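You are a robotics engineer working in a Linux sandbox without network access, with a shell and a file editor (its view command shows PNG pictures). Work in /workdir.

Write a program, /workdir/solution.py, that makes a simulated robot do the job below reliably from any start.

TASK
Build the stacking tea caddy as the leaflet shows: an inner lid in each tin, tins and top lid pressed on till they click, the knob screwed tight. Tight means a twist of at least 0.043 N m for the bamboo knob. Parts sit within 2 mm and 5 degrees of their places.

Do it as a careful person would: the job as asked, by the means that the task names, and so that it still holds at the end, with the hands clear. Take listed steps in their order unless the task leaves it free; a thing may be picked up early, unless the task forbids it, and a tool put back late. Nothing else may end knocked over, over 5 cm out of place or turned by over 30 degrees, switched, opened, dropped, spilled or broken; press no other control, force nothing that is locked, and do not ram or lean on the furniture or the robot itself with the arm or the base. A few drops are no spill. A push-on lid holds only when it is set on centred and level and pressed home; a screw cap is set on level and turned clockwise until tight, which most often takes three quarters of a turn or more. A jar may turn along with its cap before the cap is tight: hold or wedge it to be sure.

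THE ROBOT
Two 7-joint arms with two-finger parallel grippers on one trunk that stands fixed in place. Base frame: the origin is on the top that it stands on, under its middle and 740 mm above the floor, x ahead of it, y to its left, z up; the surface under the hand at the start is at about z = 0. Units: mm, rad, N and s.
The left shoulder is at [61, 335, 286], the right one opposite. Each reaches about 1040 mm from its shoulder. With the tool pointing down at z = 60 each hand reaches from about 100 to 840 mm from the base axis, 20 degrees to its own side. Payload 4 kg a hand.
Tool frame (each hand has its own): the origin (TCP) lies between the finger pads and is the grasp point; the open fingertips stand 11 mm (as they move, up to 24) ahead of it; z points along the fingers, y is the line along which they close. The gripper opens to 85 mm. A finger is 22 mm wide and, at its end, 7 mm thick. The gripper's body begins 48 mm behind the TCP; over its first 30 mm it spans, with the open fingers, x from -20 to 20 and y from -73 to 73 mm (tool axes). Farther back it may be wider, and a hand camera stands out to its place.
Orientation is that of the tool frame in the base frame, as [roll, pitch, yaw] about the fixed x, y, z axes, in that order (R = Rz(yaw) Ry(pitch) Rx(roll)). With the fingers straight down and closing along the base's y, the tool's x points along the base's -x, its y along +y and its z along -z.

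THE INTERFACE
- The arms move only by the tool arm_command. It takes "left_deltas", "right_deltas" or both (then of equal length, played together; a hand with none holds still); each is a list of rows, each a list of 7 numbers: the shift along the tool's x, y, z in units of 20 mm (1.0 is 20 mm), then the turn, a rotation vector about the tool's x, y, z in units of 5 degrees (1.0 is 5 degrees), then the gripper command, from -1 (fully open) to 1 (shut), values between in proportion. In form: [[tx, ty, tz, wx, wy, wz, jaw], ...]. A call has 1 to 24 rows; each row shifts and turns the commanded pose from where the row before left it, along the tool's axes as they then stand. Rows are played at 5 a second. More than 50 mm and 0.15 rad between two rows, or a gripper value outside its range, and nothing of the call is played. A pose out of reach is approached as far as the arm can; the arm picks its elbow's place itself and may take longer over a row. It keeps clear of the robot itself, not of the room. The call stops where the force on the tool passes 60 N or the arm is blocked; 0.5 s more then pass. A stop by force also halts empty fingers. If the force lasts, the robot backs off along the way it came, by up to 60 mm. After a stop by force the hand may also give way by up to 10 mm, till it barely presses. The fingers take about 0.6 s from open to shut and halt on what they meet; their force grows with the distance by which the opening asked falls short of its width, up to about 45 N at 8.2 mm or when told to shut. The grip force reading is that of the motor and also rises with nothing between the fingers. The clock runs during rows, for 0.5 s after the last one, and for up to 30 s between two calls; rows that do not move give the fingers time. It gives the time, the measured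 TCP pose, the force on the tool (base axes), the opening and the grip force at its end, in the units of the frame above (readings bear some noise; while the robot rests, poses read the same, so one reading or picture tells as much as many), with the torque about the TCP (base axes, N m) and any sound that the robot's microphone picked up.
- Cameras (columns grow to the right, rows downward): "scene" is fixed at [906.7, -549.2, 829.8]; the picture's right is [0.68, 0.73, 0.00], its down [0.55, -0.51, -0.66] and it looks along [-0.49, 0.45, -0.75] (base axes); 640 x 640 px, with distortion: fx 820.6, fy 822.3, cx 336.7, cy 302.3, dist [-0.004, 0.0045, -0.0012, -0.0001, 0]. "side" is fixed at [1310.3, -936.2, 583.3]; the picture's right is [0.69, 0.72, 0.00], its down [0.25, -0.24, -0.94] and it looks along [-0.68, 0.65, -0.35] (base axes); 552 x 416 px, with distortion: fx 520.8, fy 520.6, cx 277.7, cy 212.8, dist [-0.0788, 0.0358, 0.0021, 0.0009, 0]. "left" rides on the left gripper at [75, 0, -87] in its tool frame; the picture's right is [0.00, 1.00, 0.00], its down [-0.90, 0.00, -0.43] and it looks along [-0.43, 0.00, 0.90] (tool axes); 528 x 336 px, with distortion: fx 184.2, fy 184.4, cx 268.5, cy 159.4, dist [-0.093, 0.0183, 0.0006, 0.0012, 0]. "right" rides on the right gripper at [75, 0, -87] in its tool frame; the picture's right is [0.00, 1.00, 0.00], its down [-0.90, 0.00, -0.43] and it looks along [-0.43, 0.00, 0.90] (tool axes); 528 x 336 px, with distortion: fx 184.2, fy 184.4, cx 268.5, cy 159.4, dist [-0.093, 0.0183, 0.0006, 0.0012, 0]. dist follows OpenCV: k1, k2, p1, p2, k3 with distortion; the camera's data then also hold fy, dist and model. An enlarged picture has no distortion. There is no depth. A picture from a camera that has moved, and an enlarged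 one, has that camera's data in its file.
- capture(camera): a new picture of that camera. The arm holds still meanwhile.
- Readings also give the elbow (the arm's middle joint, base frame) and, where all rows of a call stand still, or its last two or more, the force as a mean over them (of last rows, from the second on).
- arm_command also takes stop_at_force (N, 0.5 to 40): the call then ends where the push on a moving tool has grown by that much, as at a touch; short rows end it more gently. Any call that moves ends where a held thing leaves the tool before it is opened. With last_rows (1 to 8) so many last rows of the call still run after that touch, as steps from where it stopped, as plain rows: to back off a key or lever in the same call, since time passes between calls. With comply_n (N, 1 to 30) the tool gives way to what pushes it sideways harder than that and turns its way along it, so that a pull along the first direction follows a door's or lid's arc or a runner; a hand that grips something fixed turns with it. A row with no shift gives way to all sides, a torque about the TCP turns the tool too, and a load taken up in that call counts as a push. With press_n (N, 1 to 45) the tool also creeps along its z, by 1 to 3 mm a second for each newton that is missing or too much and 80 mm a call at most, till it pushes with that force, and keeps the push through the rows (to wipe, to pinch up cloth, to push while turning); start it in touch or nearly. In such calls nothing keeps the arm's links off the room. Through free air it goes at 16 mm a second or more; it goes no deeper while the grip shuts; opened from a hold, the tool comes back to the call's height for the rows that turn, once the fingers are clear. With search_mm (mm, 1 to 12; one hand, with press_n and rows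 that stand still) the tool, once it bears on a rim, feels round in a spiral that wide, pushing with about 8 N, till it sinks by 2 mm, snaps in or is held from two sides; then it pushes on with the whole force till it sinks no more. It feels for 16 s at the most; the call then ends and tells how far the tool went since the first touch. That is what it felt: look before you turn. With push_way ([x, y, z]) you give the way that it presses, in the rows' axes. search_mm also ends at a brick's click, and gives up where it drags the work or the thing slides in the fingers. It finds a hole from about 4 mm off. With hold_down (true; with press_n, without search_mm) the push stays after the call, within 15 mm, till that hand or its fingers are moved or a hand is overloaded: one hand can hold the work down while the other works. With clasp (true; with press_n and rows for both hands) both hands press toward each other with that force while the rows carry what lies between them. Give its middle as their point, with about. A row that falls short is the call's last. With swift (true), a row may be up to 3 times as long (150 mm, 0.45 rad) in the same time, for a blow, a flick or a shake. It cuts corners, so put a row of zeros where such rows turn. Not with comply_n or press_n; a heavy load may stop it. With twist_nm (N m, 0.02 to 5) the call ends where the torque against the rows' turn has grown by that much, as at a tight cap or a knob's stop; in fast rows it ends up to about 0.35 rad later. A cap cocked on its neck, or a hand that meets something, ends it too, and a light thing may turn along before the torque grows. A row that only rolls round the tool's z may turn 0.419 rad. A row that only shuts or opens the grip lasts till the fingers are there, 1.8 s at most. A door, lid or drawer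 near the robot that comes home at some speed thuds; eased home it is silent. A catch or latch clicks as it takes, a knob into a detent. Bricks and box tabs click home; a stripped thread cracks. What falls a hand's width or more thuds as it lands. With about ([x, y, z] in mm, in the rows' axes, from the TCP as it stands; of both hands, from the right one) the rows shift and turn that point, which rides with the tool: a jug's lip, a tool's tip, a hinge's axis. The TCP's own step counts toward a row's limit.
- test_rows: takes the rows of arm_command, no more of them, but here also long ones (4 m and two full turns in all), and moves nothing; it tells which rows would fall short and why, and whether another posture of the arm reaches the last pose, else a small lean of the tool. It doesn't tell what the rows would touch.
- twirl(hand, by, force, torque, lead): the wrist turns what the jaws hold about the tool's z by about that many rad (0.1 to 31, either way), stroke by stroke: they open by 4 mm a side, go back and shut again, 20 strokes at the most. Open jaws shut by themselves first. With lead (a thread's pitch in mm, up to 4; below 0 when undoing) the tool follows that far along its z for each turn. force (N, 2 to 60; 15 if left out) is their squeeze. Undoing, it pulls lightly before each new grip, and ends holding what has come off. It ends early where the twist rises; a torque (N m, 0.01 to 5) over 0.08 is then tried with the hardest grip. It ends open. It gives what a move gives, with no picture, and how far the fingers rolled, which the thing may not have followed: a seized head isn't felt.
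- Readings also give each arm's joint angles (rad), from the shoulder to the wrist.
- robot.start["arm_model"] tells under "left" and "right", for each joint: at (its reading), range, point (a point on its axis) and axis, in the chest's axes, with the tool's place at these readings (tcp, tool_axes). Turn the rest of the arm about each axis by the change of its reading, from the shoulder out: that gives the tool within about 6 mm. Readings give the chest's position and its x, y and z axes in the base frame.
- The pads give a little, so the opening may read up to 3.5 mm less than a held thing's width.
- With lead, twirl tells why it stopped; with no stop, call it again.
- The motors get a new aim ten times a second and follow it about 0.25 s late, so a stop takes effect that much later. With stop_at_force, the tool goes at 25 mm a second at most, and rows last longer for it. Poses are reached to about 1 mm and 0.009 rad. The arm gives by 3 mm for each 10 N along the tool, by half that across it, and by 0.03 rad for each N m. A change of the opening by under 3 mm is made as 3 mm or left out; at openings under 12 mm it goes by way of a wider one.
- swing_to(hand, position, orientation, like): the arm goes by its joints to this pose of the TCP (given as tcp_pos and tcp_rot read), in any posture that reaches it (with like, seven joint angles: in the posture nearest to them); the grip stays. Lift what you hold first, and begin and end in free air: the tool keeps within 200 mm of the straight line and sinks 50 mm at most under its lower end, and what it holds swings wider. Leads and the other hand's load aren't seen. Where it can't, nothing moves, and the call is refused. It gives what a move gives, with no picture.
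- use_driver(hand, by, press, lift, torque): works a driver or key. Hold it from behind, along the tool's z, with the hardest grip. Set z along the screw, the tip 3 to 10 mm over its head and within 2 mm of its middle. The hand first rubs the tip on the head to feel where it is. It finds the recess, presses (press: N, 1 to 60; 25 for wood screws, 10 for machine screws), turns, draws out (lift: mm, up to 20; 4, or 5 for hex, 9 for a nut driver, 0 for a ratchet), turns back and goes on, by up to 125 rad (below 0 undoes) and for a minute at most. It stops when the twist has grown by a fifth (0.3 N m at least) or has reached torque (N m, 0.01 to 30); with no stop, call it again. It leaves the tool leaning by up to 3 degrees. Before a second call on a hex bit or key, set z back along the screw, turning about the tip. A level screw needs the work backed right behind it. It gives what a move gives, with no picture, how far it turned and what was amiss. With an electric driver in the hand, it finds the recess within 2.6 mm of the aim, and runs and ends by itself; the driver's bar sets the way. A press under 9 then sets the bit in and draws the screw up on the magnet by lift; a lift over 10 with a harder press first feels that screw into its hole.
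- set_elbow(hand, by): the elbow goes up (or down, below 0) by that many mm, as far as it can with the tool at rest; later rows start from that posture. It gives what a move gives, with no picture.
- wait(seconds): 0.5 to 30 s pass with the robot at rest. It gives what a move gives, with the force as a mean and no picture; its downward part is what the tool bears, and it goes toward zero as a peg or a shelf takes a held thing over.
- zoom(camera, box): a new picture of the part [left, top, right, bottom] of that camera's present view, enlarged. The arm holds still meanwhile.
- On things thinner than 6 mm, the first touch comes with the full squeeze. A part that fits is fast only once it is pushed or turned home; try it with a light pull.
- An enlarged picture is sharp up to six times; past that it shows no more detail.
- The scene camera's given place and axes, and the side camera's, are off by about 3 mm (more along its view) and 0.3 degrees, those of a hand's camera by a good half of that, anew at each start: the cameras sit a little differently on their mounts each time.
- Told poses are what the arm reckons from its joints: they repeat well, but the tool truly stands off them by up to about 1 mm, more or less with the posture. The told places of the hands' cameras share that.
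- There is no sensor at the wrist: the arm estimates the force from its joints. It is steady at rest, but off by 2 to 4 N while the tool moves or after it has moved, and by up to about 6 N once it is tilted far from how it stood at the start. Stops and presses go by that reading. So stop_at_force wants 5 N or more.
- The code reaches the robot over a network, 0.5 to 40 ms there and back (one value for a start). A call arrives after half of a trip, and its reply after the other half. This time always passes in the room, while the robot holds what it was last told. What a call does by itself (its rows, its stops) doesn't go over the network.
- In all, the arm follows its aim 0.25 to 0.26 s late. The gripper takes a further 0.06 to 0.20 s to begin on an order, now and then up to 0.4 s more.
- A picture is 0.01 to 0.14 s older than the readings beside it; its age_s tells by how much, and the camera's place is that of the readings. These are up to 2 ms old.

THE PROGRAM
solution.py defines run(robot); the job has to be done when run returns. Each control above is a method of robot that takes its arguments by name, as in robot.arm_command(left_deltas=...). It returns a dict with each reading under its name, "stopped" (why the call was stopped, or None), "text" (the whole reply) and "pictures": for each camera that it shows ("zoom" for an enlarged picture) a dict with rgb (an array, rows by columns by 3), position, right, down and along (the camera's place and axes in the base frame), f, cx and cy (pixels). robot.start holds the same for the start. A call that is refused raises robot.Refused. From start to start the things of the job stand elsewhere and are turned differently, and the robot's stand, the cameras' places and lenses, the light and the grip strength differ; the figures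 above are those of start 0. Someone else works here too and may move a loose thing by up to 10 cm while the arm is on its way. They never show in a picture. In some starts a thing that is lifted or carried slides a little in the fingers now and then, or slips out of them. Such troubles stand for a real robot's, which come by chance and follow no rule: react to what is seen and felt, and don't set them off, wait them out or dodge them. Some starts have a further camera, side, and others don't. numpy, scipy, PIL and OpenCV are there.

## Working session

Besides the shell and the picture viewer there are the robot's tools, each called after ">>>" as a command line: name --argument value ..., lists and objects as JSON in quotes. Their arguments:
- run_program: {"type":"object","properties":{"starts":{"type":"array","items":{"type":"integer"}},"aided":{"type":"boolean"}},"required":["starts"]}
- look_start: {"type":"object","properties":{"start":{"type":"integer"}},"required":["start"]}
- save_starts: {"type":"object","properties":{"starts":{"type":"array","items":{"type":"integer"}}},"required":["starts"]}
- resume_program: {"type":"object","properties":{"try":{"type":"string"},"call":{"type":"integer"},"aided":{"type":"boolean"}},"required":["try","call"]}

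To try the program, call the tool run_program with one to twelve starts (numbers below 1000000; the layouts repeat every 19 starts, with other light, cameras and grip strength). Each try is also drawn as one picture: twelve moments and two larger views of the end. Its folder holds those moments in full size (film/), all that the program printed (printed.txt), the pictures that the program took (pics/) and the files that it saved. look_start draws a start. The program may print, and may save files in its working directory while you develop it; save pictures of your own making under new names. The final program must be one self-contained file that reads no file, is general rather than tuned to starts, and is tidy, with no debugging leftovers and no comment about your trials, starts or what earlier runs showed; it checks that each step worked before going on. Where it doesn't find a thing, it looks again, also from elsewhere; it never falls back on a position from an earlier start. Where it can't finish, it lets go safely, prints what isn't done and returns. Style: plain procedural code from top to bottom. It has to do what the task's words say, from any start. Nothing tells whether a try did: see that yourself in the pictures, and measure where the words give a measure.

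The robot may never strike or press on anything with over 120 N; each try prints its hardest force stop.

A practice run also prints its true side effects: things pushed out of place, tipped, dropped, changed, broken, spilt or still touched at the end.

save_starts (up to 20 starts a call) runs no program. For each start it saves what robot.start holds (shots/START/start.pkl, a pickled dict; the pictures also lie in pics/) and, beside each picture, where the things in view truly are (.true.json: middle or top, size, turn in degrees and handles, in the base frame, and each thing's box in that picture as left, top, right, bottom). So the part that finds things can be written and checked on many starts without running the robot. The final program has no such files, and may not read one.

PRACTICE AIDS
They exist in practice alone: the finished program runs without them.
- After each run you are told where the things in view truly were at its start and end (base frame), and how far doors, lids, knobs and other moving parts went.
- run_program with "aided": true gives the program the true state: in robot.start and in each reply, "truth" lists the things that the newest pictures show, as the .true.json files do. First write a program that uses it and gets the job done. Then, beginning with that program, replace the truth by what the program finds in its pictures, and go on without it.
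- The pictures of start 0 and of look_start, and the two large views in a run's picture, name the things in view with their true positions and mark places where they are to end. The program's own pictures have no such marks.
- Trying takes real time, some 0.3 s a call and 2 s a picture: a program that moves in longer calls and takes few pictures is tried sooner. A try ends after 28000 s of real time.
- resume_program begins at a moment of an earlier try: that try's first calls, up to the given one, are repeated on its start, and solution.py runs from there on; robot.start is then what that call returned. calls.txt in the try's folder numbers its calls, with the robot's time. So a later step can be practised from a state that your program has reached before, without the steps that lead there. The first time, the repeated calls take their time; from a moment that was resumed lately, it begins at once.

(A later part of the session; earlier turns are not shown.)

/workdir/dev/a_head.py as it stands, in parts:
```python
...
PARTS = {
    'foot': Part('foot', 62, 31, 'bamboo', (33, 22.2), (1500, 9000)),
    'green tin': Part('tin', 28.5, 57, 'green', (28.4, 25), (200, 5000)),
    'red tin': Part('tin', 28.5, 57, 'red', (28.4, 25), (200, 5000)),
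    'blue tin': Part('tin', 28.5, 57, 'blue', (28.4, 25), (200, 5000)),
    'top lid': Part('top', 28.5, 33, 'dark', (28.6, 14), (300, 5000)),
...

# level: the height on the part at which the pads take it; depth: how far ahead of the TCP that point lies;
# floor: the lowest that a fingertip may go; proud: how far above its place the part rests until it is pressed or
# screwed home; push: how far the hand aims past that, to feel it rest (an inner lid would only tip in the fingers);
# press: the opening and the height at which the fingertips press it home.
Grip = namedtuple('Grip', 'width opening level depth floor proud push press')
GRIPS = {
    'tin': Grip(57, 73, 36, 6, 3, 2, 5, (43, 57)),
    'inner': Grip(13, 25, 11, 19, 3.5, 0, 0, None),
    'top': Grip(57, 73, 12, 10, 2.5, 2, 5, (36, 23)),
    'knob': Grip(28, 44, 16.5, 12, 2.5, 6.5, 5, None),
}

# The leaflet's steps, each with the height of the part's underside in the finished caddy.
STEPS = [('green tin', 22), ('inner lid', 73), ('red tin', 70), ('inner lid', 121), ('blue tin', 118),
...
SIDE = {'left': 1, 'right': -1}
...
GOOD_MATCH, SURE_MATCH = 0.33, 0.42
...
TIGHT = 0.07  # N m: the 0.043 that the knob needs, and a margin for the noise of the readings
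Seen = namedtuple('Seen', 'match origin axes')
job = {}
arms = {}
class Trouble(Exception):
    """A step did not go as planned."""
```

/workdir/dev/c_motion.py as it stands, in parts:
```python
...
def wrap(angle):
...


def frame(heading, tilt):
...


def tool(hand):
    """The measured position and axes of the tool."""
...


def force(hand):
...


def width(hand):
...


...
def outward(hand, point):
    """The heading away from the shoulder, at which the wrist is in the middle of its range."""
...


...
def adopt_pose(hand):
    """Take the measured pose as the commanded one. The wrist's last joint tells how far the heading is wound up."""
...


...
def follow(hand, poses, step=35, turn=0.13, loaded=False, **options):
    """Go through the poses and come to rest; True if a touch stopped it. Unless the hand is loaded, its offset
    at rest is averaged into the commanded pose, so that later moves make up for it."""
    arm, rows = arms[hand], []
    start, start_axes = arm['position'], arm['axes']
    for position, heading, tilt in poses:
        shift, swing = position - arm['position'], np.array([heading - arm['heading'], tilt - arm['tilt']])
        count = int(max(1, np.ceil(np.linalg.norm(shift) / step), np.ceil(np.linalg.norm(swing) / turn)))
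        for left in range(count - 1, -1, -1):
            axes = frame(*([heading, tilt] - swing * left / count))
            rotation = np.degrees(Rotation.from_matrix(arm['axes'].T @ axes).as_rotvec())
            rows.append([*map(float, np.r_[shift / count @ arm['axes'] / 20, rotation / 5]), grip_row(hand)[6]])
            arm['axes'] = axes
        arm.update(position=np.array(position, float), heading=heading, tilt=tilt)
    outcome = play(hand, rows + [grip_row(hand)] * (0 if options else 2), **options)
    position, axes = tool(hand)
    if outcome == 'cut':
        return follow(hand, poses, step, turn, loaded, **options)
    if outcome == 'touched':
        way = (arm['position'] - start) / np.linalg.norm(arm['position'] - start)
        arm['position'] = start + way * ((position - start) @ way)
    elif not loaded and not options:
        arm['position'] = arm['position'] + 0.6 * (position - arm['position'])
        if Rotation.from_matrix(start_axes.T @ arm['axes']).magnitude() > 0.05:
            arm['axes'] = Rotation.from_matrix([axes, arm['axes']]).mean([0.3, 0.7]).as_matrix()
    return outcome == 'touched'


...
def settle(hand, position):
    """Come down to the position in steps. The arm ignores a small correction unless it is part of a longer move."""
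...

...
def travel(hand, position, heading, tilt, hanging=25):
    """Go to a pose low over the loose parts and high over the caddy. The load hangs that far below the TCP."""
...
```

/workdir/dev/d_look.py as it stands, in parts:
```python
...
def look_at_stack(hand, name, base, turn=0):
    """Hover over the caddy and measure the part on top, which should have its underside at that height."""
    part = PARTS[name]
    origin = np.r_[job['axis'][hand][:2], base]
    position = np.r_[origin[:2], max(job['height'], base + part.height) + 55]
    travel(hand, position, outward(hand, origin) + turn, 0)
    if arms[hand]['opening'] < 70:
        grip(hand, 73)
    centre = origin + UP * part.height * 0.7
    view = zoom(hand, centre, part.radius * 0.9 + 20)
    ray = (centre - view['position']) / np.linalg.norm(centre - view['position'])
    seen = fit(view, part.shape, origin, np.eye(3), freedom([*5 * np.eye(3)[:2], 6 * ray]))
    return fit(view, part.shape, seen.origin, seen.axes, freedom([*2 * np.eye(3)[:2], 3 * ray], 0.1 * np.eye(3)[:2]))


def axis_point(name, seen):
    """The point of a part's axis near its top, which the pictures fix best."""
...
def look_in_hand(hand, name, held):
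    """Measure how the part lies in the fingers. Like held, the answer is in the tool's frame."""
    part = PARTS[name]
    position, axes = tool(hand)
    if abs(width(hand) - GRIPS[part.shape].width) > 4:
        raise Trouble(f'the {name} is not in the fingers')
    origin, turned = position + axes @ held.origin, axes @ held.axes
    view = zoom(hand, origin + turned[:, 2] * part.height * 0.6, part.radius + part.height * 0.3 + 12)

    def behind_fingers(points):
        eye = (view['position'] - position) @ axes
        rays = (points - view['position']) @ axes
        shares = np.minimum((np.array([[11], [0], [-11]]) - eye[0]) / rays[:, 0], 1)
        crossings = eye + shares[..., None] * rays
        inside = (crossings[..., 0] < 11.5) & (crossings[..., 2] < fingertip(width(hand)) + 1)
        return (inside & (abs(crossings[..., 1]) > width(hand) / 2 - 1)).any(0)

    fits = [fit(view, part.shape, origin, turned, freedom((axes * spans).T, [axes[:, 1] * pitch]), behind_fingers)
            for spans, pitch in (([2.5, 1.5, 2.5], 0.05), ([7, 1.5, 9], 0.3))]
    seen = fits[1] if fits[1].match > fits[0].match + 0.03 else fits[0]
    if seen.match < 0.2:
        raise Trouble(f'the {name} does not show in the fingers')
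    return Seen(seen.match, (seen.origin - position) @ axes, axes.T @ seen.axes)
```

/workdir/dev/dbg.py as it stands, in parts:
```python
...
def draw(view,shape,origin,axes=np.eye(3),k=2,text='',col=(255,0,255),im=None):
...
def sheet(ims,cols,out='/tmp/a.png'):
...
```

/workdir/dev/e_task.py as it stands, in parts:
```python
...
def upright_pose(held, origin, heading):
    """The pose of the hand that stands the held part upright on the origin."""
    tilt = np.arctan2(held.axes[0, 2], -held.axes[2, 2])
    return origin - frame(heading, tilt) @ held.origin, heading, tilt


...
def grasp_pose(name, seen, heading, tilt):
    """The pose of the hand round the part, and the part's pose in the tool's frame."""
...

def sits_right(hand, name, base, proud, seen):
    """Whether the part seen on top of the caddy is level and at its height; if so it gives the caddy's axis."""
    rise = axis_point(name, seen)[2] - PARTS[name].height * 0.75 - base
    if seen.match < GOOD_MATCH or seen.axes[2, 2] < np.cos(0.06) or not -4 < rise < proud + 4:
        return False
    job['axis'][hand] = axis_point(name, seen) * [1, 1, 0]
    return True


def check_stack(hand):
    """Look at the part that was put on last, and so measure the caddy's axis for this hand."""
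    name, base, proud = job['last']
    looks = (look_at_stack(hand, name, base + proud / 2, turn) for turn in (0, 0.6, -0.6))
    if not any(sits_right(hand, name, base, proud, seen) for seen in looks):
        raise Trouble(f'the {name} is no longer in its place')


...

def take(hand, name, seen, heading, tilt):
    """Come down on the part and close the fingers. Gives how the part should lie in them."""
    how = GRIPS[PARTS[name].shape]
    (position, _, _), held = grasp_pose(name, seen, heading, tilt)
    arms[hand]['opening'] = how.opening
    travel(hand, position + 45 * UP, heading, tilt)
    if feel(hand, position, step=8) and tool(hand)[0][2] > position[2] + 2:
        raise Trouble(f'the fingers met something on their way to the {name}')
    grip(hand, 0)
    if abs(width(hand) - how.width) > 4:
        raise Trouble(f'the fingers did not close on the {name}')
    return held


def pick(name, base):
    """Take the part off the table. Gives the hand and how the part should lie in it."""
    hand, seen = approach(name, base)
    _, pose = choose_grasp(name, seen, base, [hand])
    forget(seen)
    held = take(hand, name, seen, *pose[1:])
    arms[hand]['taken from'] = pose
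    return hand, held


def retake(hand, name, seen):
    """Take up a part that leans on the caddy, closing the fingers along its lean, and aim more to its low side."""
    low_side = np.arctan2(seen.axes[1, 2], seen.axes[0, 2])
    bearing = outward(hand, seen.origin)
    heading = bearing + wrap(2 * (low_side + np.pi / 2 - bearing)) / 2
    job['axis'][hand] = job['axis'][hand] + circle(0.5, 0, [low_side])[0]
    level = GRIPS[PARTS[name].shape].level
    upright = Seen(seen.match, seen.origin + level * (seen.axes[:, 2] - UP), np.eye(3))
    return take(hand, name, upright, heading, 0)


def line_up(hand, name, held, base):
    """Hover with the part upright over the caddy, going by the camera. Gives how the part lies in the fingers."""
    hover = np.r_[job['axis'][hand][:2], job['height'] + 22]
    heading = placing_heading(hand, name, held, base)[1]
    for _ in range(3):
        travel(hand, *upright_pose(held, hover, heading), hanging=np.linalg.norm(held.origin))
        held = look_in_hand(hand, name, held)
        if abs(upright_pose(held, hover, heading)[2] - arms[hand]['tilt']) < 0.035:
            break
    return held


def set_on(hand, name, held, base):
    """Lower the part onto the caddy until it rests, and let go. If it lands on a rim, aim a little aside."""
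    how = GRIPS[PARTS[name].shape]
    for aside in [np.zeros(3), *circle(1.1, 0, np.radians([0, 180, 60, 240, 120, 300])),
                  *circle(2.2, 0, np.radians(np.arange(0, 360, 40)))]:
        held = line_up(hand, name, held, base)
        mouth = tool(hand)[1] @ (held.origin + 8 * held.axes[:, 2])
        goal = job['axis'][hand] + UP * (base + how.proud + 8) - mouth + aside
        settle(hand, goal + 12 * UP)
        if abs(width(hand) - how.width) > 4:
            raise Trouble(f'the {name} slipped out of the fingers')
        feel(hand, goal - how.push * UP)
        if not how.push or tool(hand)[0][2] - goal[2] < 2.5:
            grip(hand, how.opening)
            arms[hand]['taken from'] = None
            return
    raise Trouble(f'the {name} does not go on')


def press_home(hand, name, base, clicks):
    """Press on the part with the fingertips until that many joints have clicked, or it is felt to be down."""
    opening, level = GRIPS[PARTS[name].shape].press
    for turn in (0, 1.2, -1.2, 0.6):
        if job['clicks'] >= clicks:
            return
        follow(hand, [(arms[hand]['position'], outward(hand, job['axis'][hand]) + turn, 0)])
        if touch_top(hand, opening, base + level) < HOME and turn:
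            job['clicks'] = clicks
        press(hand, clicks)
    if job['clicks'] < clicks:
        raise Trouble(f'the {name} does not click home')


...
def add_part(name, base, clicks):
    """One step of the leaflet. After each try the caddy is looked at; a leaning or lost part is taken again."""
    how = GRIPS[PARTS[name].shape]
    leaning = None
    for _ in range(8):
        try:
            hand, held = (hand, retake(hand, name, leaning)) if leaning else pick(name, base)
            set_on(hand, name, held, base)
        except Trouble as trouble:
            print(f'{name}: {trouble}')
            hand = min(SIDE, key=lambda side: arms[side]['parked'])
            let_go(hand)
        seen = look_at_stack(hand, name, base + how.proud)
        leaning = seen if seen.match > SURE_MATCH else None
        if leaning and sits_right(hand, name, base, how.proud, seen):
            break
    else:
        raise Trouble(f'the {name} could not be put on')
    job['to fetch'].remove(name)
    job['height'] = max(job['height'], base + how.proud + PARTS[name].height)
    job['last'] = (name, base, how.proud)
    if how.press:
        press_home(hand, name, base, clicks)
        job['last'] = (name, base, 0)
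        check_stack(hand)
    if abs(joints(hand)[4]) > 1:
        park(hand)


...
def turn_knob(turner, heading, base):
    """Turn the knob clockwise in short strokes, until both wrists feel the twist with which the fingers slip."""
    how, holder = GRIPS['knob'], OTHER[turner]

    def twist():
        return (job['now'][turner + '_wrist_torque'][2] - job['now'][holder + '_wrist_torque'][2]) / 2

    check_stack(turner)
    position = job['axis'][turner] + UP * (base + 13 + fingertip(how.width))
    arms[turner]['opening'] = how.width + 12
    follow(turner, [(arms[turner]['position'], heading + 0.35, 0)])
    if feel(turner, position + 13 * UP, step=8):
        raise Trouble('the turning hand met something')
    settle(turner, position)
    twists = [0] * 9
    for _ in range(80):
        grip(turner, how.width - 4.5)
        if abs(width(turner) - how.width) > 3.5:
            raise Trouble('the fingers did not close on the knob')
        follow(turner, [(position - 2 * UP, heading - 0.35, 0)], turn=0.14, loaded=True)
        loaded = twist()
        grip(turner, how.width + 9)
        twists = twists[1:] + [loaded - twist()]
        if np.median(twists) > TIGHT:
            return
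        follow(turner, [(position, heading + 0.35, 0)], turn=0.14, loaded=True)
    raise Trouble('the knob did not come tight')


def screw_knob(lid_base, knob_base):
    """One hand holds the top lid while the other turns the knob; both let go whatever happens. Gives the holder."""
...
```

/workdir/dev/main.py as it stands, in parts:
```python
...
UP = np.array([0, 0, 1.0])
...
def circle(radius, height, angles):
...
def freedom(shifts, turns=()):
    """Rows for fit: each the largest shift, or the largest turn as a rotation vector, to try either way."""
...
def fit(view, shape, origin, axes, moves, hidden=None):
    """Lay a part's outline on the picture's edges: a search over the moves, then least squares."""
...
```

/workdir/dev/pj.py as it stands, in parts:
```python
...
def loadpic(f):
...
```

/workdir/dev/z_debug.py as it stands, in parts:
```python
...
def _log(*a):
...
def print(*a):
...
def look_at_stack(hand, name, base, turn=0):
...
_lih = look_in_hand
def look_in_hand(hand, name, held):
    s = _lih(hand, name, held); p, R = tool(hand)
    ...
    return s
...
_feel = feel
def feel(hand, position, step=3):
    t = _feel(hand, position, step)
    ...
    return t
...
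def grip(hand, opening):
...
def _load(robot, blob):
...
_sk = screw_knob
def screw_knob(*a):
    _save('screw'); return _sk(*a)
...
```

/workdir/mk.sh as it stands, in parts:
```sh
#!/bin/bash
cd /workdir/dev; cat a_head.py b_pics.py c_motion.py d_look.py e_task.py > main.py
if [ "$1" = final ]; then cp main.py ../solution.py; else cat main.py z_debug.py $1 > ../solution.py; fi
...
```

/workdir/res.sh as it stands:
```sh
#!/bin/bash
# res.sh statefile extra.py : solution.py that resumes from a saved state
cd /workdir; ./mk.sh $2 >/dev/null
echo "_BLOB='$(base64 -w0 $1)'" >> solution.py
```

>>> resume_program --try "runs/042_start10" --call 497 --aided true

```text
start 10: the program ran to its end; ended at 874 s after 58 calls; force stops 0; side effects: caddy lid is still touched; picture: runs/043_start10/film.png
truly, at the start (base frame, mm): inner lid middle [312.0, 35.0, 8.0], turned -113.0 degrees; inner lid middle [303.0, -67.0, 8.0], turned 113.0 degrees; inner lid middle [499.0, -160.0, 8.0], turned 36.0 degrees; green stacking tin middle [751.0, 71.0, 29.0], turned 133.0 degrees; red stacking tin middle [471.0, 114.0, 29.0], turned 108.0 degrees; blue stacking tin middle [124.0, -34.0, 29.0], turned -92.0 degrees; top lid middle [626.0, -61.0, 17.0], turned 11.0 degrees; bamboo knob middle [628.0, -140.0, 13.0], turned 37.0 degrees; leaflet middle [485.0, 268.0, 133.0], turned 1.0 degrees; bamboo caddy foot middle [470.0, -50.0, 19.0], turned 0.0 degrees
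truly, at the end (base frame, mm): inner lid middle [468.0, -48.0, 178.0], turned -110.0 degrees; inner lid middle [468.0, -48.0, 130.0], turned 124.0 degrees; inner lid middle [469.0, -49.0, 82.0], turned 39.0 degrees; green stacking tin middle [469.0, -49.0, 51.0], turned 106.0 degrees; red stacking tin middle [469.0, -48.0, 99.0], turned 90.0 degrees; blue stacking tin middle [469.0, -48.0, 147.0], turned -119.0 degrees; top lid middle [469.0, -48.0, 183.0], turned 13.0 degrees; bamboo knob middle [468.0, -47.0, 202.0], turned 47.0 degrees; bamboo caddy foot middle [469.0, -49.0, 19.0], turned -2.0 degrees; leaflet middle [485.0, 268.0, 133.0], turned 1.0 degrees
[0.452, 0.73, -0.602, 1.178, 0.394, 1.351, 0.202] [-0.445, 0.798, -0.642, 1.974, -1.051, 0.754, -0.707] [('top', 16.0), ('bam', 51.0)]
23.5 2 | -0.03  0.25 F 0.2 w28.0 g23.7 yaw -1.220 | -0.16  0.28 F 1.9 w27.5 g21.3 yaw -1.922 |  0.01  0.30 F 0.6 w37.1 g 0.1 yaw -1.922
23.5 2 | -0.02  0.21 F-0.6 w28.0 g23.5 yaw -1.218 | -0.10  0.28 F 1.6 w27.5 g21.5 yaw -1.921 |  0.00  0.17 F 0.0 w37.1 g 0.2 yaw -1.921
23.5 2 | -0.01  0.23 F 0.6 w28.0 g23.9 yaw -1.220 | -0.23  0.55 F 1.9 w27.5 g21.3 yaw -1.923 | -0.05  0.33 F 0.2 w37.1 g 0.1 yaw -1.923
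23.5 2 | -0.12  0.41 F-0.2 w28.0 g23.3 yaw -1.222 | -0.09  0.41 F 3.2 w27.5 g21.9 yaw -1.920 | -0.02  0.32 F 0.9 w37.1 g 0.2 yaw -1.920
23.5 0 |  0.05  0.33 F-0.5 w28.0 g23.4 yaw -1.225 | -0.05  0.36 F 2.6 w27.5 g22.5 yaw -1.925 | -0.05  0.50 F 0.1 w37.1 g 0.0 yaw -1.925
23.5 0 | -0.01  0.22 F 1.4 w28.0 g23.2 yaw -1.218 |  0.02  0.23 F 3.1 w27.5 g22.1 yaw -1.925 | -0.02  0.22 F-0.3 w37.1 g 0.0 yaw -1.920
23.5 0 | -0.14  0.38 F 1.0 w28.0 g23.6 yaw -1.222 | -0.08  0.16 F 3.6 w27.5 g22.4 yaw -1.923 | -0.05  0.28 F 0.0 w37.6 g 0.0 yaw -1.923
23.5 0 | -0.05  0.23 F 0.6 w28.0 g23.5 yaw -1.222 | -0.05  0.42 F 3.2 w27.5 g22.5 yaw -1.923 |  0.00  0.43 F 0.6 w37.6 g 0.1 yaw -1.923
20 2 | -0.06  0.47 F 1.3 w28.0 g47.4 yaw -1.222 |  0.11  0.24 F 2.7 w27.5 g47.1 yaw -1.918 | -0.08  0.22 F 1.3 w37.1 g 0.1 yaw -1.918
20 2 |  0.00  0.43 F 0.4 w28.0 g47.6 yaw -1.220 |  0.16  0.22 F 3.2 w27.5 g46.8 yaw -1.915 | -0.02  0.34 F 0.7 w37.1 g 0.1 yaw -1.924
20 2 | -0.01  0.41 F 0.8 w28.0 g48.3 yaw -1.222 |  0.12  0.16 F 3.5 w27.5 g47.5 yaw -1.913 | -0.08  0.56 F 0.0 w37.1 g 0.0 yaw -1.922
20 0 |  0.01  0.42 F 0.5 w28.0 g47.4 yaw -1.220 |  0.21  0.35 F 2.8 w27.5 g46.8 yaw -1.916 | -0.03  0.53 F 0.2 w37.1 g 0.1 yaw -1.918
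20 0 | -0.06  0.58 F 0.4 w28.0 g48.1 yaw -1.223 |  0.19  0.22 F 3.5 w27.5 g47.3 yaw -1.916 |  0.03  0.50 F-0.2 w37.1 g 0.0 yaw -1.925
20 0 | -0.07  0.44 F 0.4 w28.0 g47.7 yaw -1.218 |  0.04  0.23 F 3.1 w27.5 g46.9 yaw -1.918 | -0.05  0.41 F 0.2 w37.1 g 0.1 yaw -1.920
[('top', 13.0), ('bam', 47.0)]
```

```bash
cd /workdir; cat runs/043_start10/printed.txt
```

```text
[0.452, 0.73, -0.602, 1.178, 0.394, 1.351, 0.202] [-0.445, 0.798, -0.642, 1.974, -1.051, 0.754, -0.707] [('top', 16.0), ('bam', 51.0)]
23.5 2 | -0.03  0.25 F 0.2 w28.0 g23.7 yaw -1.220 | -0.16  0.28 F 1.9 w27.5 g21.3 yaw -1.922 |  0.01  0.30 F 0.6 w37.1 g 0.1 yaw -1.922
23.5 2 | -0.02  0.21 F-0.6 w28.0 g23.5 yaw -1.218 | -0.10  0.28 F 1.6 w27.5 g21.5 yaw -1.921 |  0.00  0.17 F 0.0 w37.1 g 0.2 yaw -1.921
23.5 2 | -0.01  0.23 F 0.6 w28.0 g23.9 yaw -1.220 | -0.23  0.55 F 1.9 w27.5 g21.3 yaw -1.923 | -0.05  0.33 F 0.2 w37.1 g 0.1 yaw -1.923
23.5 2 | -0.12  0.41 F-0.2 w28.0 g23.3 yaw -1.222 | -0.09  0.41 F 3.2 w27.5 g21.9 yaw -1.920 | -0.02  0.32 F 0.9 w37.1 g 0.2 yaw -1.920
23.5 0 |  0.05  0.33 F-0.5 w28.0 g23.4 yaw -1.225 | -0.05  0.36 F 2.6 w27.5 g22.5 yaw -1.925 | -0.05  0.50 F 0.1 w37.1 g 0.0 yaw -1.925
23.5 0 | -0.01  0.22 F 1.4 w28.0 g23.2 yaw -1.218 |  0.02  0.23 F 3.1 w27.5 g22.1 yaw -1.925 | -0.02  0.22 F-0.3 w37.1 g 0.0 yaw -1.920
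23.5 0 | -0.14  0.38 F 1.0 w28.0 g23.6 yaw -1.222 | -0.08  0.16 F 3.6 w27.5 g22.4 yaw -1.923 | -0.05  0.28 F 0.0 w37.6 g 0.0 yaw -1.923
23.5 0 | -0.05  0.23 F 0.6 w28.0 g23.5 yaw -1.222 | -0.05  0.42 F 3.2 w27.5 g22.5 yaw -1.923 |  0.00  0.43 F 0.6 w37.6 g 0.1 yaw -1.923
20 2 | -0.06  0.47 F 1.3 w28.0 g47.4 yaw -1.222 |  0.11  0.24 F 2.7 w27.5 g47.1 yaw -1.918 | -0.08  0.22 F 1.3 w37.1 g 0.1 yaw -1.918
20 2 |  0.00  0.43 F 0.4 w28.0 g47.6 yaw -1.220 |  0.16  0.22 F 3.2 w27.5 g46.8 yaw -1.915 | -0.02  0.34 F 0.7 w37.1 g 0.1 yaw -1.924
20 2 | -0.01  0.41 F 0.8 w28.0 g48.3 yaw -1.222 |  0.12  0.16 F 3.5 w27.5 g47.5 yaw -1.913 | -0.08  0.56 F 0.0 w37.1 g 0.0 yaw -1.922
20 0 |  0.01  0.42 F 0.5 w28.0 g47.4 yaw -1.220 |  0.21  0.35 F 2.8 w27.5 g46.8 yaw -1.916 | -0.03  0.53 F 0.2 w37.1 g 0.1 yaw -1.918
20 0 | -0.06  0.58 F 0.4 w28.0 g48.1 yaw -1.223 |  0.19  0.22 F 3.5 w27.5 g47.3 yaw -1.916 |  0.03  0.50 F-0.2 w37.1 g 0.0 yaw -1.925
20 0 | -0.07  0.44 F 0.4 w28.0 g47.7 yaw -1.218 |  0.04  0.23 F 3.1 w27.5 g46.9 yaw -1.918 | -0.05  0.41 F 0.2 w37.1 g 0.1 yaw -1.920
[('top', 13.0), ('bam', 47.0)]
```

```bash
cd /workdir; cat dev/pj.py dev/dbg.py; ls runs/042_start11/pics | grep zoom.png | tr '\n' ' '; grep -n "zoom" runs/042_start11/calls.txt | tr '\n' ' '; cat runs/042_start11/pics/158_zoom.json
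```

```text
import numpy as np
def proj(c,P):
    d=np.atleast_2d(P)-c['position'];z=d@c['along'];x=d@c['right']/z;y=d@c['down']/z
    if 'dist' in c:
        k1,k2,p1,p2,k3=c['dist'];r2=x*x+y*y;g=1+k1*r2+k2*r2**2+k3*r2**3
        x,y=x*g+2*p1*x*y+p2*(r2+2*x*x),y*g+p1*(r2+2*y*y)+2*p2*x*y
    return np.c_[c['cx']+c['f']*x,c['cy']+c.get('fy',c['f'])*y]
import json,cv2
def loadpic(f):
    c=json.load(open(f.replace('.png','.json')))
    c={k:(np.array(v,float) if isinstance(v,list) else v) for k,v in c.items()}
    c['rgb']=cv2.imread(f)[...,::-1].copy()
    return c
import numpy as np,cv2
import main as vis
def draw(view,shape,origin,axes=np.eye(3),k=2,text='',col=(255,0,255),im=None):
    if im is None:
        im=(255*(view['rgb']/255.)**0.7).astype(np.uint8); im=cv2.resize(im,None,fx=k,fy=k,interpolation=cv2.INTER_CUBIC)
    p,_=vis.outline(shape,(view['position']-origin)@axes)
    for u in vis.project(view,origin+p@axes.T): cv2.circle(im,(int(round(((u[0]+.5)*k-.5)*16)),int(round(((u[1]+.5)*k-.5)*16))),16,col,-1,cv2.LINE_AA,4)
    cv2.putText(im,text,(4,16),0,0.5,(255,255,0),1,cv2.LINE_AA)
    return im
def crop(im,view,P,rad,k=2,size=480):
    u=vis.project(view,np.array(P,float))*k; h=int(rad*view['f']*k/((P-view['position'])@view['along']))
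    return cv2.resize(cv2.getRectSubPix(im,(2*h,2*h),(float(u[0]),float(u[1]))),(size,size),interpolation=cv2.INTER_AREA)
def sheet(ims,cols,out='/tmp/a.png'):
    h=max(i.shape[0] for i in ims);w=max(i.shape[1] for i in ims)
    W=np.zeros((h*((len(ims)+cols-1)//cols),w*cols,3),np.uint8)
    for k,i in enumerate(ims): W[h*(k//cols):h*(k//cols)+i.shape[0],w*(k%cols):w*(k%cols)+i.shape[1]]=i
    cv2.imwrite(out,W[...,::-1])
010_zoom.png 011_zoom.png 012_zoom.png 013_zoom.png 014_zoom.png 015_zoom.png 016_zoom.png 018_zoom.png 019_zoom.png 025_zoom.png 029_zoom.png 032_zoom.png 041_zoom.png 045_zoom.png 048_zoom.png 050_zoom.png 056_zoom.png 065_zoom.png 083_zoom.png 085_zoom.png 091_zoom.png 101_zoom.png 103_zoom.png 109_zoom.png 117_zoom.png 134_zoom.png 141_zoom.png 144_zoom.png 149_zoom.png 158_zoom.png 164_zoom.png 166_zoom.png 175_zoom.png 177_zoom.png 185_zoom.png 189_zoom.png 192_zoom.png 194_zoom.png 197_zoom.png 201_zoom.png 203_zoom.png 210_zoom.png 214_zoom.png 215_zoom.png 218_zoom.png 220_zoom.png 222_zoom.png 227_zoom.png 229_zoom.png 237_zoom.png 242_zoom.png 243_zoom.png 246_zoom.png 247_zoom.png 248_zoom.png 249_zoom.png 252_zoom.png 258_zoom.png 266_zoom.png 7:7 20.7 s zoom 8:8 22.3 s zoom 9:9 22.5 s zoom 10:10 22.7 s zoom 11:11 23.6 s zoom 12:12 24.9 s zoom 13:13 26.1 s zoom 14:14 26.2 s zoom 15:15 26.4 s zoom 20:20 37.1 s zoom 23:23 43.8 s zoom 25:25 47.6 s zoom 32:32 64.7 s zoom 35:35 71.4 s zoom 37:37 75.2 s zoom 39:39 78.1 s zoom 44:44 86.8 s zoom 51:51 95.0 s zoom 66:66 112.2 s zoom 68:68 115.3 s zoom 73:73 123.2 s zoom 81:81 132.0 s zoom 83:83 134.7 s zoom 88:88 143.6 s zoom 95:95 151.7 s zoom 110:110 169.5 s zoom 116:116 185.2 s zoom 118:118 188.8 s zoom 123:123 197.9 s zoom 131:131 206.7 s zoom 136:136 214.4 s zoom 138:138 216.0 s zoom 146:146 224.7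 s zoom 148:148 227.9 s zoom 155:155 236.3 s zoom 159:159 244.4 s zoom 162:162 251.5 s zoom 164:164 253.9 s zoom 166:166 257.4 s zoom 170:170 262.0 s zoom 172:172 264.7 s zoom 178:178 273.2 s zoom 182:182 281.2 s zoom 183:183 281.3 s zoom 186:186 288.4 s zoom 188:188 290.8 s zoom 190:190 294.2 s zoom 194:194 298.8 s zoom 196:196 301.8 s zoom 203:203 311.4 s zoom 208:208 319.4 s zoom 209:209 319.4 s zoom 212:212 323.1 s zoom 213:213 323.2 s zoom 214:214 323.2 s zoom 215:215 323.3 s zoom 218:218 331.1 s zoom 223:223 340.1 s zoom 231:231 348.5 s zoom {"position": [524.4, -100.7, 279.2], "right": [-0.6817, -0.7317, 0.0007], "down": [-0.66, 0.6153, 0.4312], "along": [-0.3159, 0.2934, -0.9023], "f": 634.5, "cx": 262.4, "cy": 147.8, "age_s": 0.018}
```

```bash
cd /workdir/dev; cat > t9.py <<'EOF'
from main import *
from pj import loadpic
import dbg
np.set_printoptions(precision=2, suppress=True)
def look(f, shape, origin, h, lean):
    v = loadpic(f); v['edges'] = {}
    centre = origin + UP * h * 0.7
    ray = (centre - v['position']) / np.linalg.norm(centre - v['position'])
    s = fit(v, shape, origin, np.eye(3), freedom([*5 * np.eye(3)[:2], 6 * ray]))
    s = fit(v, shape, s.origin, s.axes, freedom([*2 * np.eye(3)[:2], 3 * ray], 0.1 * np.eye(3)[:2]))
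    w = fit(v, shape, origin + 2 * UP, np.eye(3), freedom([*2.5 * np.eye(3)[:2], 3 * ray], lean * np.eye(3)[:2]))
    ims = []
    for q in (s, w):
        t = 'm %.2f tilt %.1f dir %.0f' % (q.match, np.degrees(np.arccos(q.axes[2, 2])), np.degrees(np.arctan2(q.axes[1, 2], q.axes[0, 2])))
        print(f[-25:], t, q.origin); ims.append(dbg.draw(v, shape, q.origin, q.axes, k=1, text=t))
    return ims
ims = []
d = '../runs/042_start11/pics/'
ims += look(d + '158_zoom.png', 'inner', np.array([469.3, -49.2, 121.]), 16.4, 0.35)
ims += look(d + '141_zoom.png', 'inner', np.array([469.3, -49.2, 121.]), 16.4, 0.35)
ims += look(d + '083_zoom.png', 'inner', np.array([469.3, -49.2, 73.]), 16.4, 0.35)
ims += look(d + '101_zoom.png', 'inner', np.array([469.3, -49.2, 73.]), 16.4, 0.35)
dbg.sheet(ims, 4, '/tmp/a.png')
EOF
python3 t9.py
```

```text
start11/pics/158_zoom.png m 0.49 tilt 6.5 dir -132 [471.25 -47.93 120.61]
start11/pics/158_zoom.png m 0.58 tilt 17.6 dir -175 [472.98 -48.37 120.92]
start11/pics/141_zoom.png m 0.29 tilt 1.9 dir -3 [473.32 -51.93 125.76]
start11/pics/141_zoom.png m 0.31 tilt 29.3 dir -48 [469.71 -48.59 122.22]
start11/pics/083_zoom.png m 0.29 tilt 3.5 dir 75 [472.92 -46.26  79.05]
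start11/pics/083_zoom.png m 0.30 tilt 26.7 dir 21 [468.86 -48.26  75.16]
start11/pics/101_zoom.png m 0.61 tilt 2.0 dir 177 [469.02 -49.84  72.03]
start11/pics/101_zoom.png m 0.60 tilt 2.6 dir 175 [469.45 -49.48  72.97]
```

View /tmp/a.png

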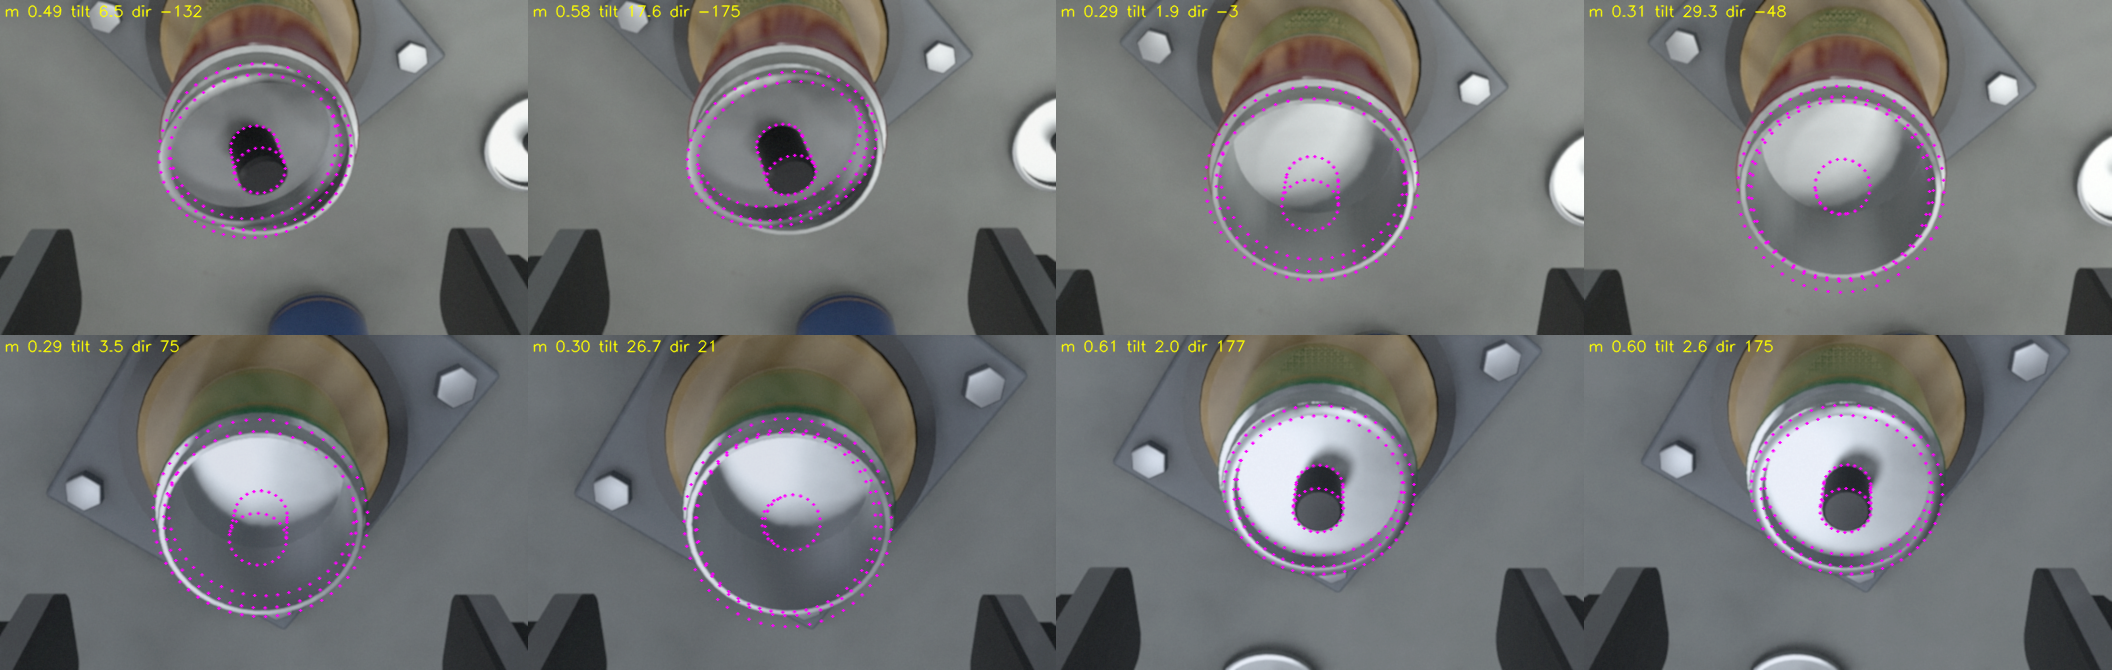

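```bash
cd /workdir/dev; cp -r /workdir/dev /workdir/dev_bak2; cat > ed.py <<'EOF'
def sub(f, a, b):
    s = open(f).read()
    assert s.count(a) == 1, (f, a, s.count(a))
    open(f, 'w').write(s.replace(a, b))
def swap(f, start, end, new):
    s = open(f).read()
    i = s.index(start); j = s.index(end, i + 1) if end else len(s)
    open(f, 'w').write(s[:i] + new + s[j:])
EOF
python3 - <<'EOF'
from ed import *
swap('a_head.py', '# level: the height', "# The leaflet's steps", '''# level: the height on the part at which the pads take it; depth: how far ahead of the TCP that point lies;
# floor: the lowest that a fingertip may go; proud: how far above its place the part rests until it is pressed or
# screwed home; press: the opening and the height at which the fingertips press it home.
Grip = namedtuple('Grip', 'width opening level depth floor proud press')
GRIPS = {
    'tin': Grip(57, 73, 36, 6, 3, 2, (43, 57)),
    'inner': Grip(13, 25, 11, 19, 3.5, 0, None),
    'top': Grip(57, 73, 12, 10, 2.5, 2, (36, 23)),
    'knob': Grip(28, 44, 16.5, 12, 2.5, 6.5, None),
}

''')
sub('c_motion.py', '''    if outcome == 'touched':
        way =''', '''    if outcome == 'touched' and len(poses) > 1:
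        adopt_pose(hand)
    elif outcome == 'touched':
        way =''')
sub('c_motion.py', '''def feel(hand''', '''def carrying(point, goal, heading, tilt):
    """The pose of the hand that brings a point of the tool's frame to the goal."""
    return goal - frame(heading, tilt) @ point, heading, tilt


def feel(hand''')

sub('d_look.py', '''    seen = fit(view, part.shape, origin, np.eye(3), freedom([*5 * np.eye(3)[:2], 6 * ray]))
    return fit(view, part.shape, seen.origin, seen.axes, freedom([*2 * np.eye(3)[:2], 3 * ray], 0.1 * np.eye(3)[:2]))
''', '''    flat = np.eye(3)[:2]
    seen = fit(view, part.shape, origin, np.eye(3), freedom([*5 * flat, 6 * ray]))
    seen = fit(view, part.shape, seen.origin, seen.axes, freedom([*2 * flat, 3 * ray], 0.1 * flat))
    if part.shape == 'inner':
        cocked = fit(view, part.shape, origin + 2 * UP, np.eye(3), freedom([*2.5 * flat, 3 * ray], 0.35 * flat))
        if cocked.match > seen.match + 0.03:
            return cocked
    return seen


def depth_error(hand, point, axis, excess):
    """A picture tells distance least well: the shift along the camera's ray that explains an excess along an axis."""
    position, axes = tool(hand)
    ray = point - position - axes @ job['cameras'][hand]['position']
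    return ray * excess / (ray @ axis)
''')
sub('d_look.py', '''    return Seen(seen.match, (seen.origin - position) @ axes, axes.T @ seen.axes)
''', '''    slide = (seen.origin - origin) @ axes[:, 2]
    if abs(slide) < 3.5:
        seen = seen._replace(origin=seen.origin - depth_error(hand, axis_point(name, seen), axes[:, 2], slide))
    return relative(seen, position, axes)
''')
sub('d_look.py', '''def look_in_hand(''', '''def relative(seen, position, axes):
    """A part's pose in the frame of a tool that stands at this position with these axes."""
    return Seen(seen.match, (seen.origin - position) @ axes, axes.T @ seen.axes)


def look_in_hand(''')

sub('e_task.py', '''    tilt = np.arctan2(held.axes[0, 2], -held.axes[2, 2])
    return origin - frame(heading, tilt) @ held.origin, heading, tilt
''', '''    return carrying(held.origin, origin, heading, np.arctan2(held.axes[0, 2], -held.axes[2, 2]))
''')
sub('e_task.py', "Seen(seen.match, (seen.origin - position) @ axes, axes.T @ seen.axes)", "relative(seen, position, axes)")
swap('e_task.py', 'def sits_right(', 'def check_stack(', '''def sits_right(hand, name, base, proud, seen):
    """Whether the part seen on top of the caddy is level and at its height; if so it gives the caddy's axis."""
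    point = axis_point(name, seen)
    rise = point[2] - PARTS[name].height * 0.75 - base
    if seen.match < GOOD_MATCH or seen.axes[2, 2] < np.cos(0.06) or not -4 < rise < proud + 4:
        return False
    job['axis'][hand] = (point - depth_error(hand, point, UP, 0 if proud else rise)) * [1, 1, 0]
    return True


''')
swap('e_task.py', 'def take(', 'def pick(', '''def take(hand, name, seen, heading, tilt):
    """Come down on the part and close the fingers. Gives how the part should lie in them."""
    how = GRIPS[PARTS[name].shape]
    position = grasp_pose(name, seen, heading, tilt)[0][0]
    arms[hand]['opening'] = how.opening
    travel(hand, position + 45 * (seen.axes[:, 2] if seen.axes[2, 2] > 0.7 else UP), heading, tilt)
    if feel(hand, position, step=8) and tool(hand)[0][2] > position[2] + 2:
        raise Trouble(f'the fingers met something on their way to the {name}')
    grip(hand, 0)
    if abs(width(hand) - how.width) > 4:
        raise Trouble(f'the fingers did not close on the {name}')
    held = relative(seen, *tool(hand))
    return held._replace(origin=held.origin * [1, 0, 1])


''')
swap('e_task.py', 'def retake(', 'def line_up(', '''def retake(hand, name, seen):
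    """Take up a part that leans on the caddy. Its high side comes up first: pulled straight, it would jam."""
    low_side, lean = np.arctan2(seen.axes[1, 2], seen.axes[0, 2]), np.arccos(min(1, seen.axes[2, 2]))
    bearing = outward(hand, seen.origin)
    heading = bearing + wrap(2 * (low_side - bearing)) / 2
    way = -np.sign(np.cos(heading - low_side))
    held = take(hand, name, seen, heading, way * lean)
    edge = seen.origin + circle(np.cos(lean), -np.sin(lean), [low_side])[0] * PARTS[name].radius
    point = (edge - arms[hand]['position']) @ arms[hand]['axes']
    follow(hand, [carrying(point, edge + rise * UP, heading, way * (lean + 0.2)) for rise in (0, 25)], 4, 0.04)
    return held


''')
swap('e_task.py', 'def set_on(', 'def press_home(', '''def lower_level(hand, held, seat):
    """Lower a part straight onto its seat until it rests. Gives how far above the seat it has stopped."""
    goal = seat + 8 * UP - tool(hand)[1] @ (held.origin + 8 * held.axes[:, 2])
    settle(hand, goal + 12 * UP)
    feel(hand, goal - 5 * UP)
    return tool(hand)[0][2] - goal[2]


def lower_edge_first(hand, held, seat):
    """Dip one edge of an inner lid into the tin, slide it against the wall, and lay the lid level. Gives how far
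    above the seat it has stopped."""
    goal, heading, tilt = upright_pose(held, seat, arms[hand]['heading'])
    lean, radius = 0.16 if tilt < 0.1 else -0.16, 24.4
    low_side = circle(-np.sign(lean), 0, [heading])[0]
    edge = held.origin + radius * low_side @ frame(heading, tilt)
    poses = [carrying(edge, seat + (radius + beyond) * low_side + rise * UP, heading, tilt + leaning)
             for beyond, rise, leaning in [(-2, 25, lean), (-2, 12, lean), (-2, 3, lean), (1.5, 3, lean),
                                           (1.5, 3, 0), (0, -0.5, 0)]]
    follow(hand, poses[:1])
    settle(hand, poses[1][0])
    follow(hand, poses[2:], 1.2, 0.025, stop_at_force=7)
    return tool(hand)[0][2] - goal[2]


def set_on(hand, name, held, base):
    """Bring the part onto the caddy and let go. If it lands on a rim, lift it and aim a little aside."""
    how = GRIPS[PARTS[name].shape]
    lower = lower_edge_first if name == 'inner lid' else lower_level
    for aside in [np.zeros(3), *circle(1.1, 0, np.radians([0, 180, 60, 240, 120, 300])),
                  *circle(2.2, 0, np.radians(np.arange(0, 360, 40)))]:
        held = line_up(hand, name, held, base)
        if lower(hand, held, job['axis'][hand] + UP * (base + how.proud) + aside) < 2.5:
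            grip(hand, how.opening)
            arms[hand]['taken from'] = None
            return
    raise Trouble(f'the {name} does not go on')


''')
sub('e_task.py', '''            break
    else:
        raise Trouble(f'the {name} could not be put on')''', '''            break
        if not leaning:
            check_stack(hand)
    else:
        raise Trouble(f'the {name} could not be put on')''')
swap('e_task.py', '    twists = [0] * 9', 'def screw_knob(', '''    twists = [0] * 9
    for stroke in range(90):
        grip(turner, how.width - (4.5 if stroke < 62 else 9))
        if abs(width(turner) - how.width) > 3.5:
            raise Trouble('the fingers did not close on the knob')
        follow(turner, [(position - 2 * UP, heading - 0.25 - 0.05 * (2 * stroke % 5), 0)], turn=0.14, loaded=True)
        loaded = twist()
        grip(turner, how.width + 9)
        twists = twists[1:] + [loaded - twist()]
        if min(np.median(twists), twists[-1]) > TIGHT:
            return
        follow(turner, [(position, heading + 0.35, 0)], turn=0.14, loaded=True)
    raise Trouble('the knob did not come tight')


''')
EOF
cat >> z_debug.py <<'EOF'
_lef = lower_edge_first
def lower_edge_first(hand, held, seat):
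    r = _lef(hand, held, seat); _log('  EDGE short %.1f' % r, 'F', force(hand), job['now']['stopped']); return r
EOF
cat > x6.py <<'EOF'
def run(robot):
    _load(robot, _BLOB)
    job['now'] = robot.start
    job['loose'] = [l for l in job['loose'] if np.linalg.norm(l[1].origin[:2] - [201, -166]) > 20]
    job['axis']['left'] = np.array([469.3, -49.2, 0])
    for h in SIDE: adopt_pose(h)
    hand = 'left'; arms['left']['parked'] = False; arms['right']['parked'] = True; arms[hand]['opening'] = 73
    seen = look_at_stack(hand, 'inner lid', 121)
    held = retake(hand, 'inner lid', seen)
    set_on(hand, 'inner lid', held, 121)
    seen = look_at_stack(hand, 'inner lid', 121)
    print(open('log.txt').read())
EOF
cd ..; ls runs/042_start11/*.bin; ./res.sh runs/042_start11/state_110_inner_lid121.bin x6.py
```

```text
runs/042_start11/state_110_inner_lid121.bin
runs/042_start11/state_37_green_tin22.bin
runs/042_start11/state_66_inner_lid73.bin
runs/042_start11/state_81_red_tin70.bin
```

>>> resume_program --try "runs/042_start11" --call 131 --aided true

```text
start 11: the program ran to its end; ended at 234 s after 17 calls; force stops 0; side effects: none; picture: runs/044_start11/film.png
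truly, at the start (base frame, mm): inner lid middle [339.0, -111.0, 8.0], turned -35.0 degrees; inner lid middle [201.0, -166.0, 8.0], turned -157.0 degrees; inner lid middle [605.0, -46.0, 8.0], turned -66.0 degrees; green stacking tin middle [623.0, 68.0, 29.0], turned 67.0 degrees; red stacking tin middle [498.0, -218.0, 29.0], turned -104.0 degrees; blue stacking tin middle [321.0, 46.0, 29.0], turned 80.0 degrees; top lid middle [737.0, -32.0, 17.0], turned -84.0 degrees; bamboo knob middle [630.0, -211.0, 13.0], turned -68.0 degrees; leaflet middle [580.0, 300.0, 133.0], turned 8.0 degrees; bamboo caddy foot middle [470.0, -50.0, 19.0], turned 0.0 degrees
truly, at the end (base frame, mm): inner lid middle [339.0, -111.0, 8.0], turned -35.0 degrees; inner lid middle [470.0, -49.0, 129.0], turned 169.0 degrees; inner lid middle [469.0, -49.0, 81.0], turned -59.0 degrees; green stacking tin middle [469.0, -49.0, 51.0], turned 67.0 degrees; red stacking tin middle [469.0, -49.0, 99.0], turned -85.0 degrees; blue stacking tin middle [321.0, 46.0, 29.0], turned 80.0 degrees; top lid middle [737.0, -32.0, 17.0], turned -84.0 degrees; bamboo knob middle [630.0, -211.0, 13.0], turned -68.0 degrees; bamboo caddy foot middle [469.0, -49.0, 19.0], turned 0.0 degrees; leaflet middle [580.0, 300.0, 133.0], turned 8.0 degrees
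[127] [112 208]   ODD [('inner lid', 131, 18)]
[112 208]   stack left inner lid m 0.58 [469.4 -49.7   1.2] tilt 17.5 err [-0.3  0.5 -0.4] tilt 18 J [-0.6  0.4  1.3]
[118 221]   ODD [('inner lid', 159, 2)]
[118 221]   held inner lid m 0.54 moved [1. 1. 0.] pitch -1.6 w 12.9 err [-0.6 -0.2 -0.2] tilt 2
[123 231]   EDGE short 0.0 F [-1.2  0.7  3.8] None
[127 234]   ODD []
[127 234]   stack left inner lid m 0.67 [467.8 -47.9  -2.3] tilt 0.8 err [-2.2  1.1 -2.1] tilt 0 J [-0.6  0.4  1.3]
```

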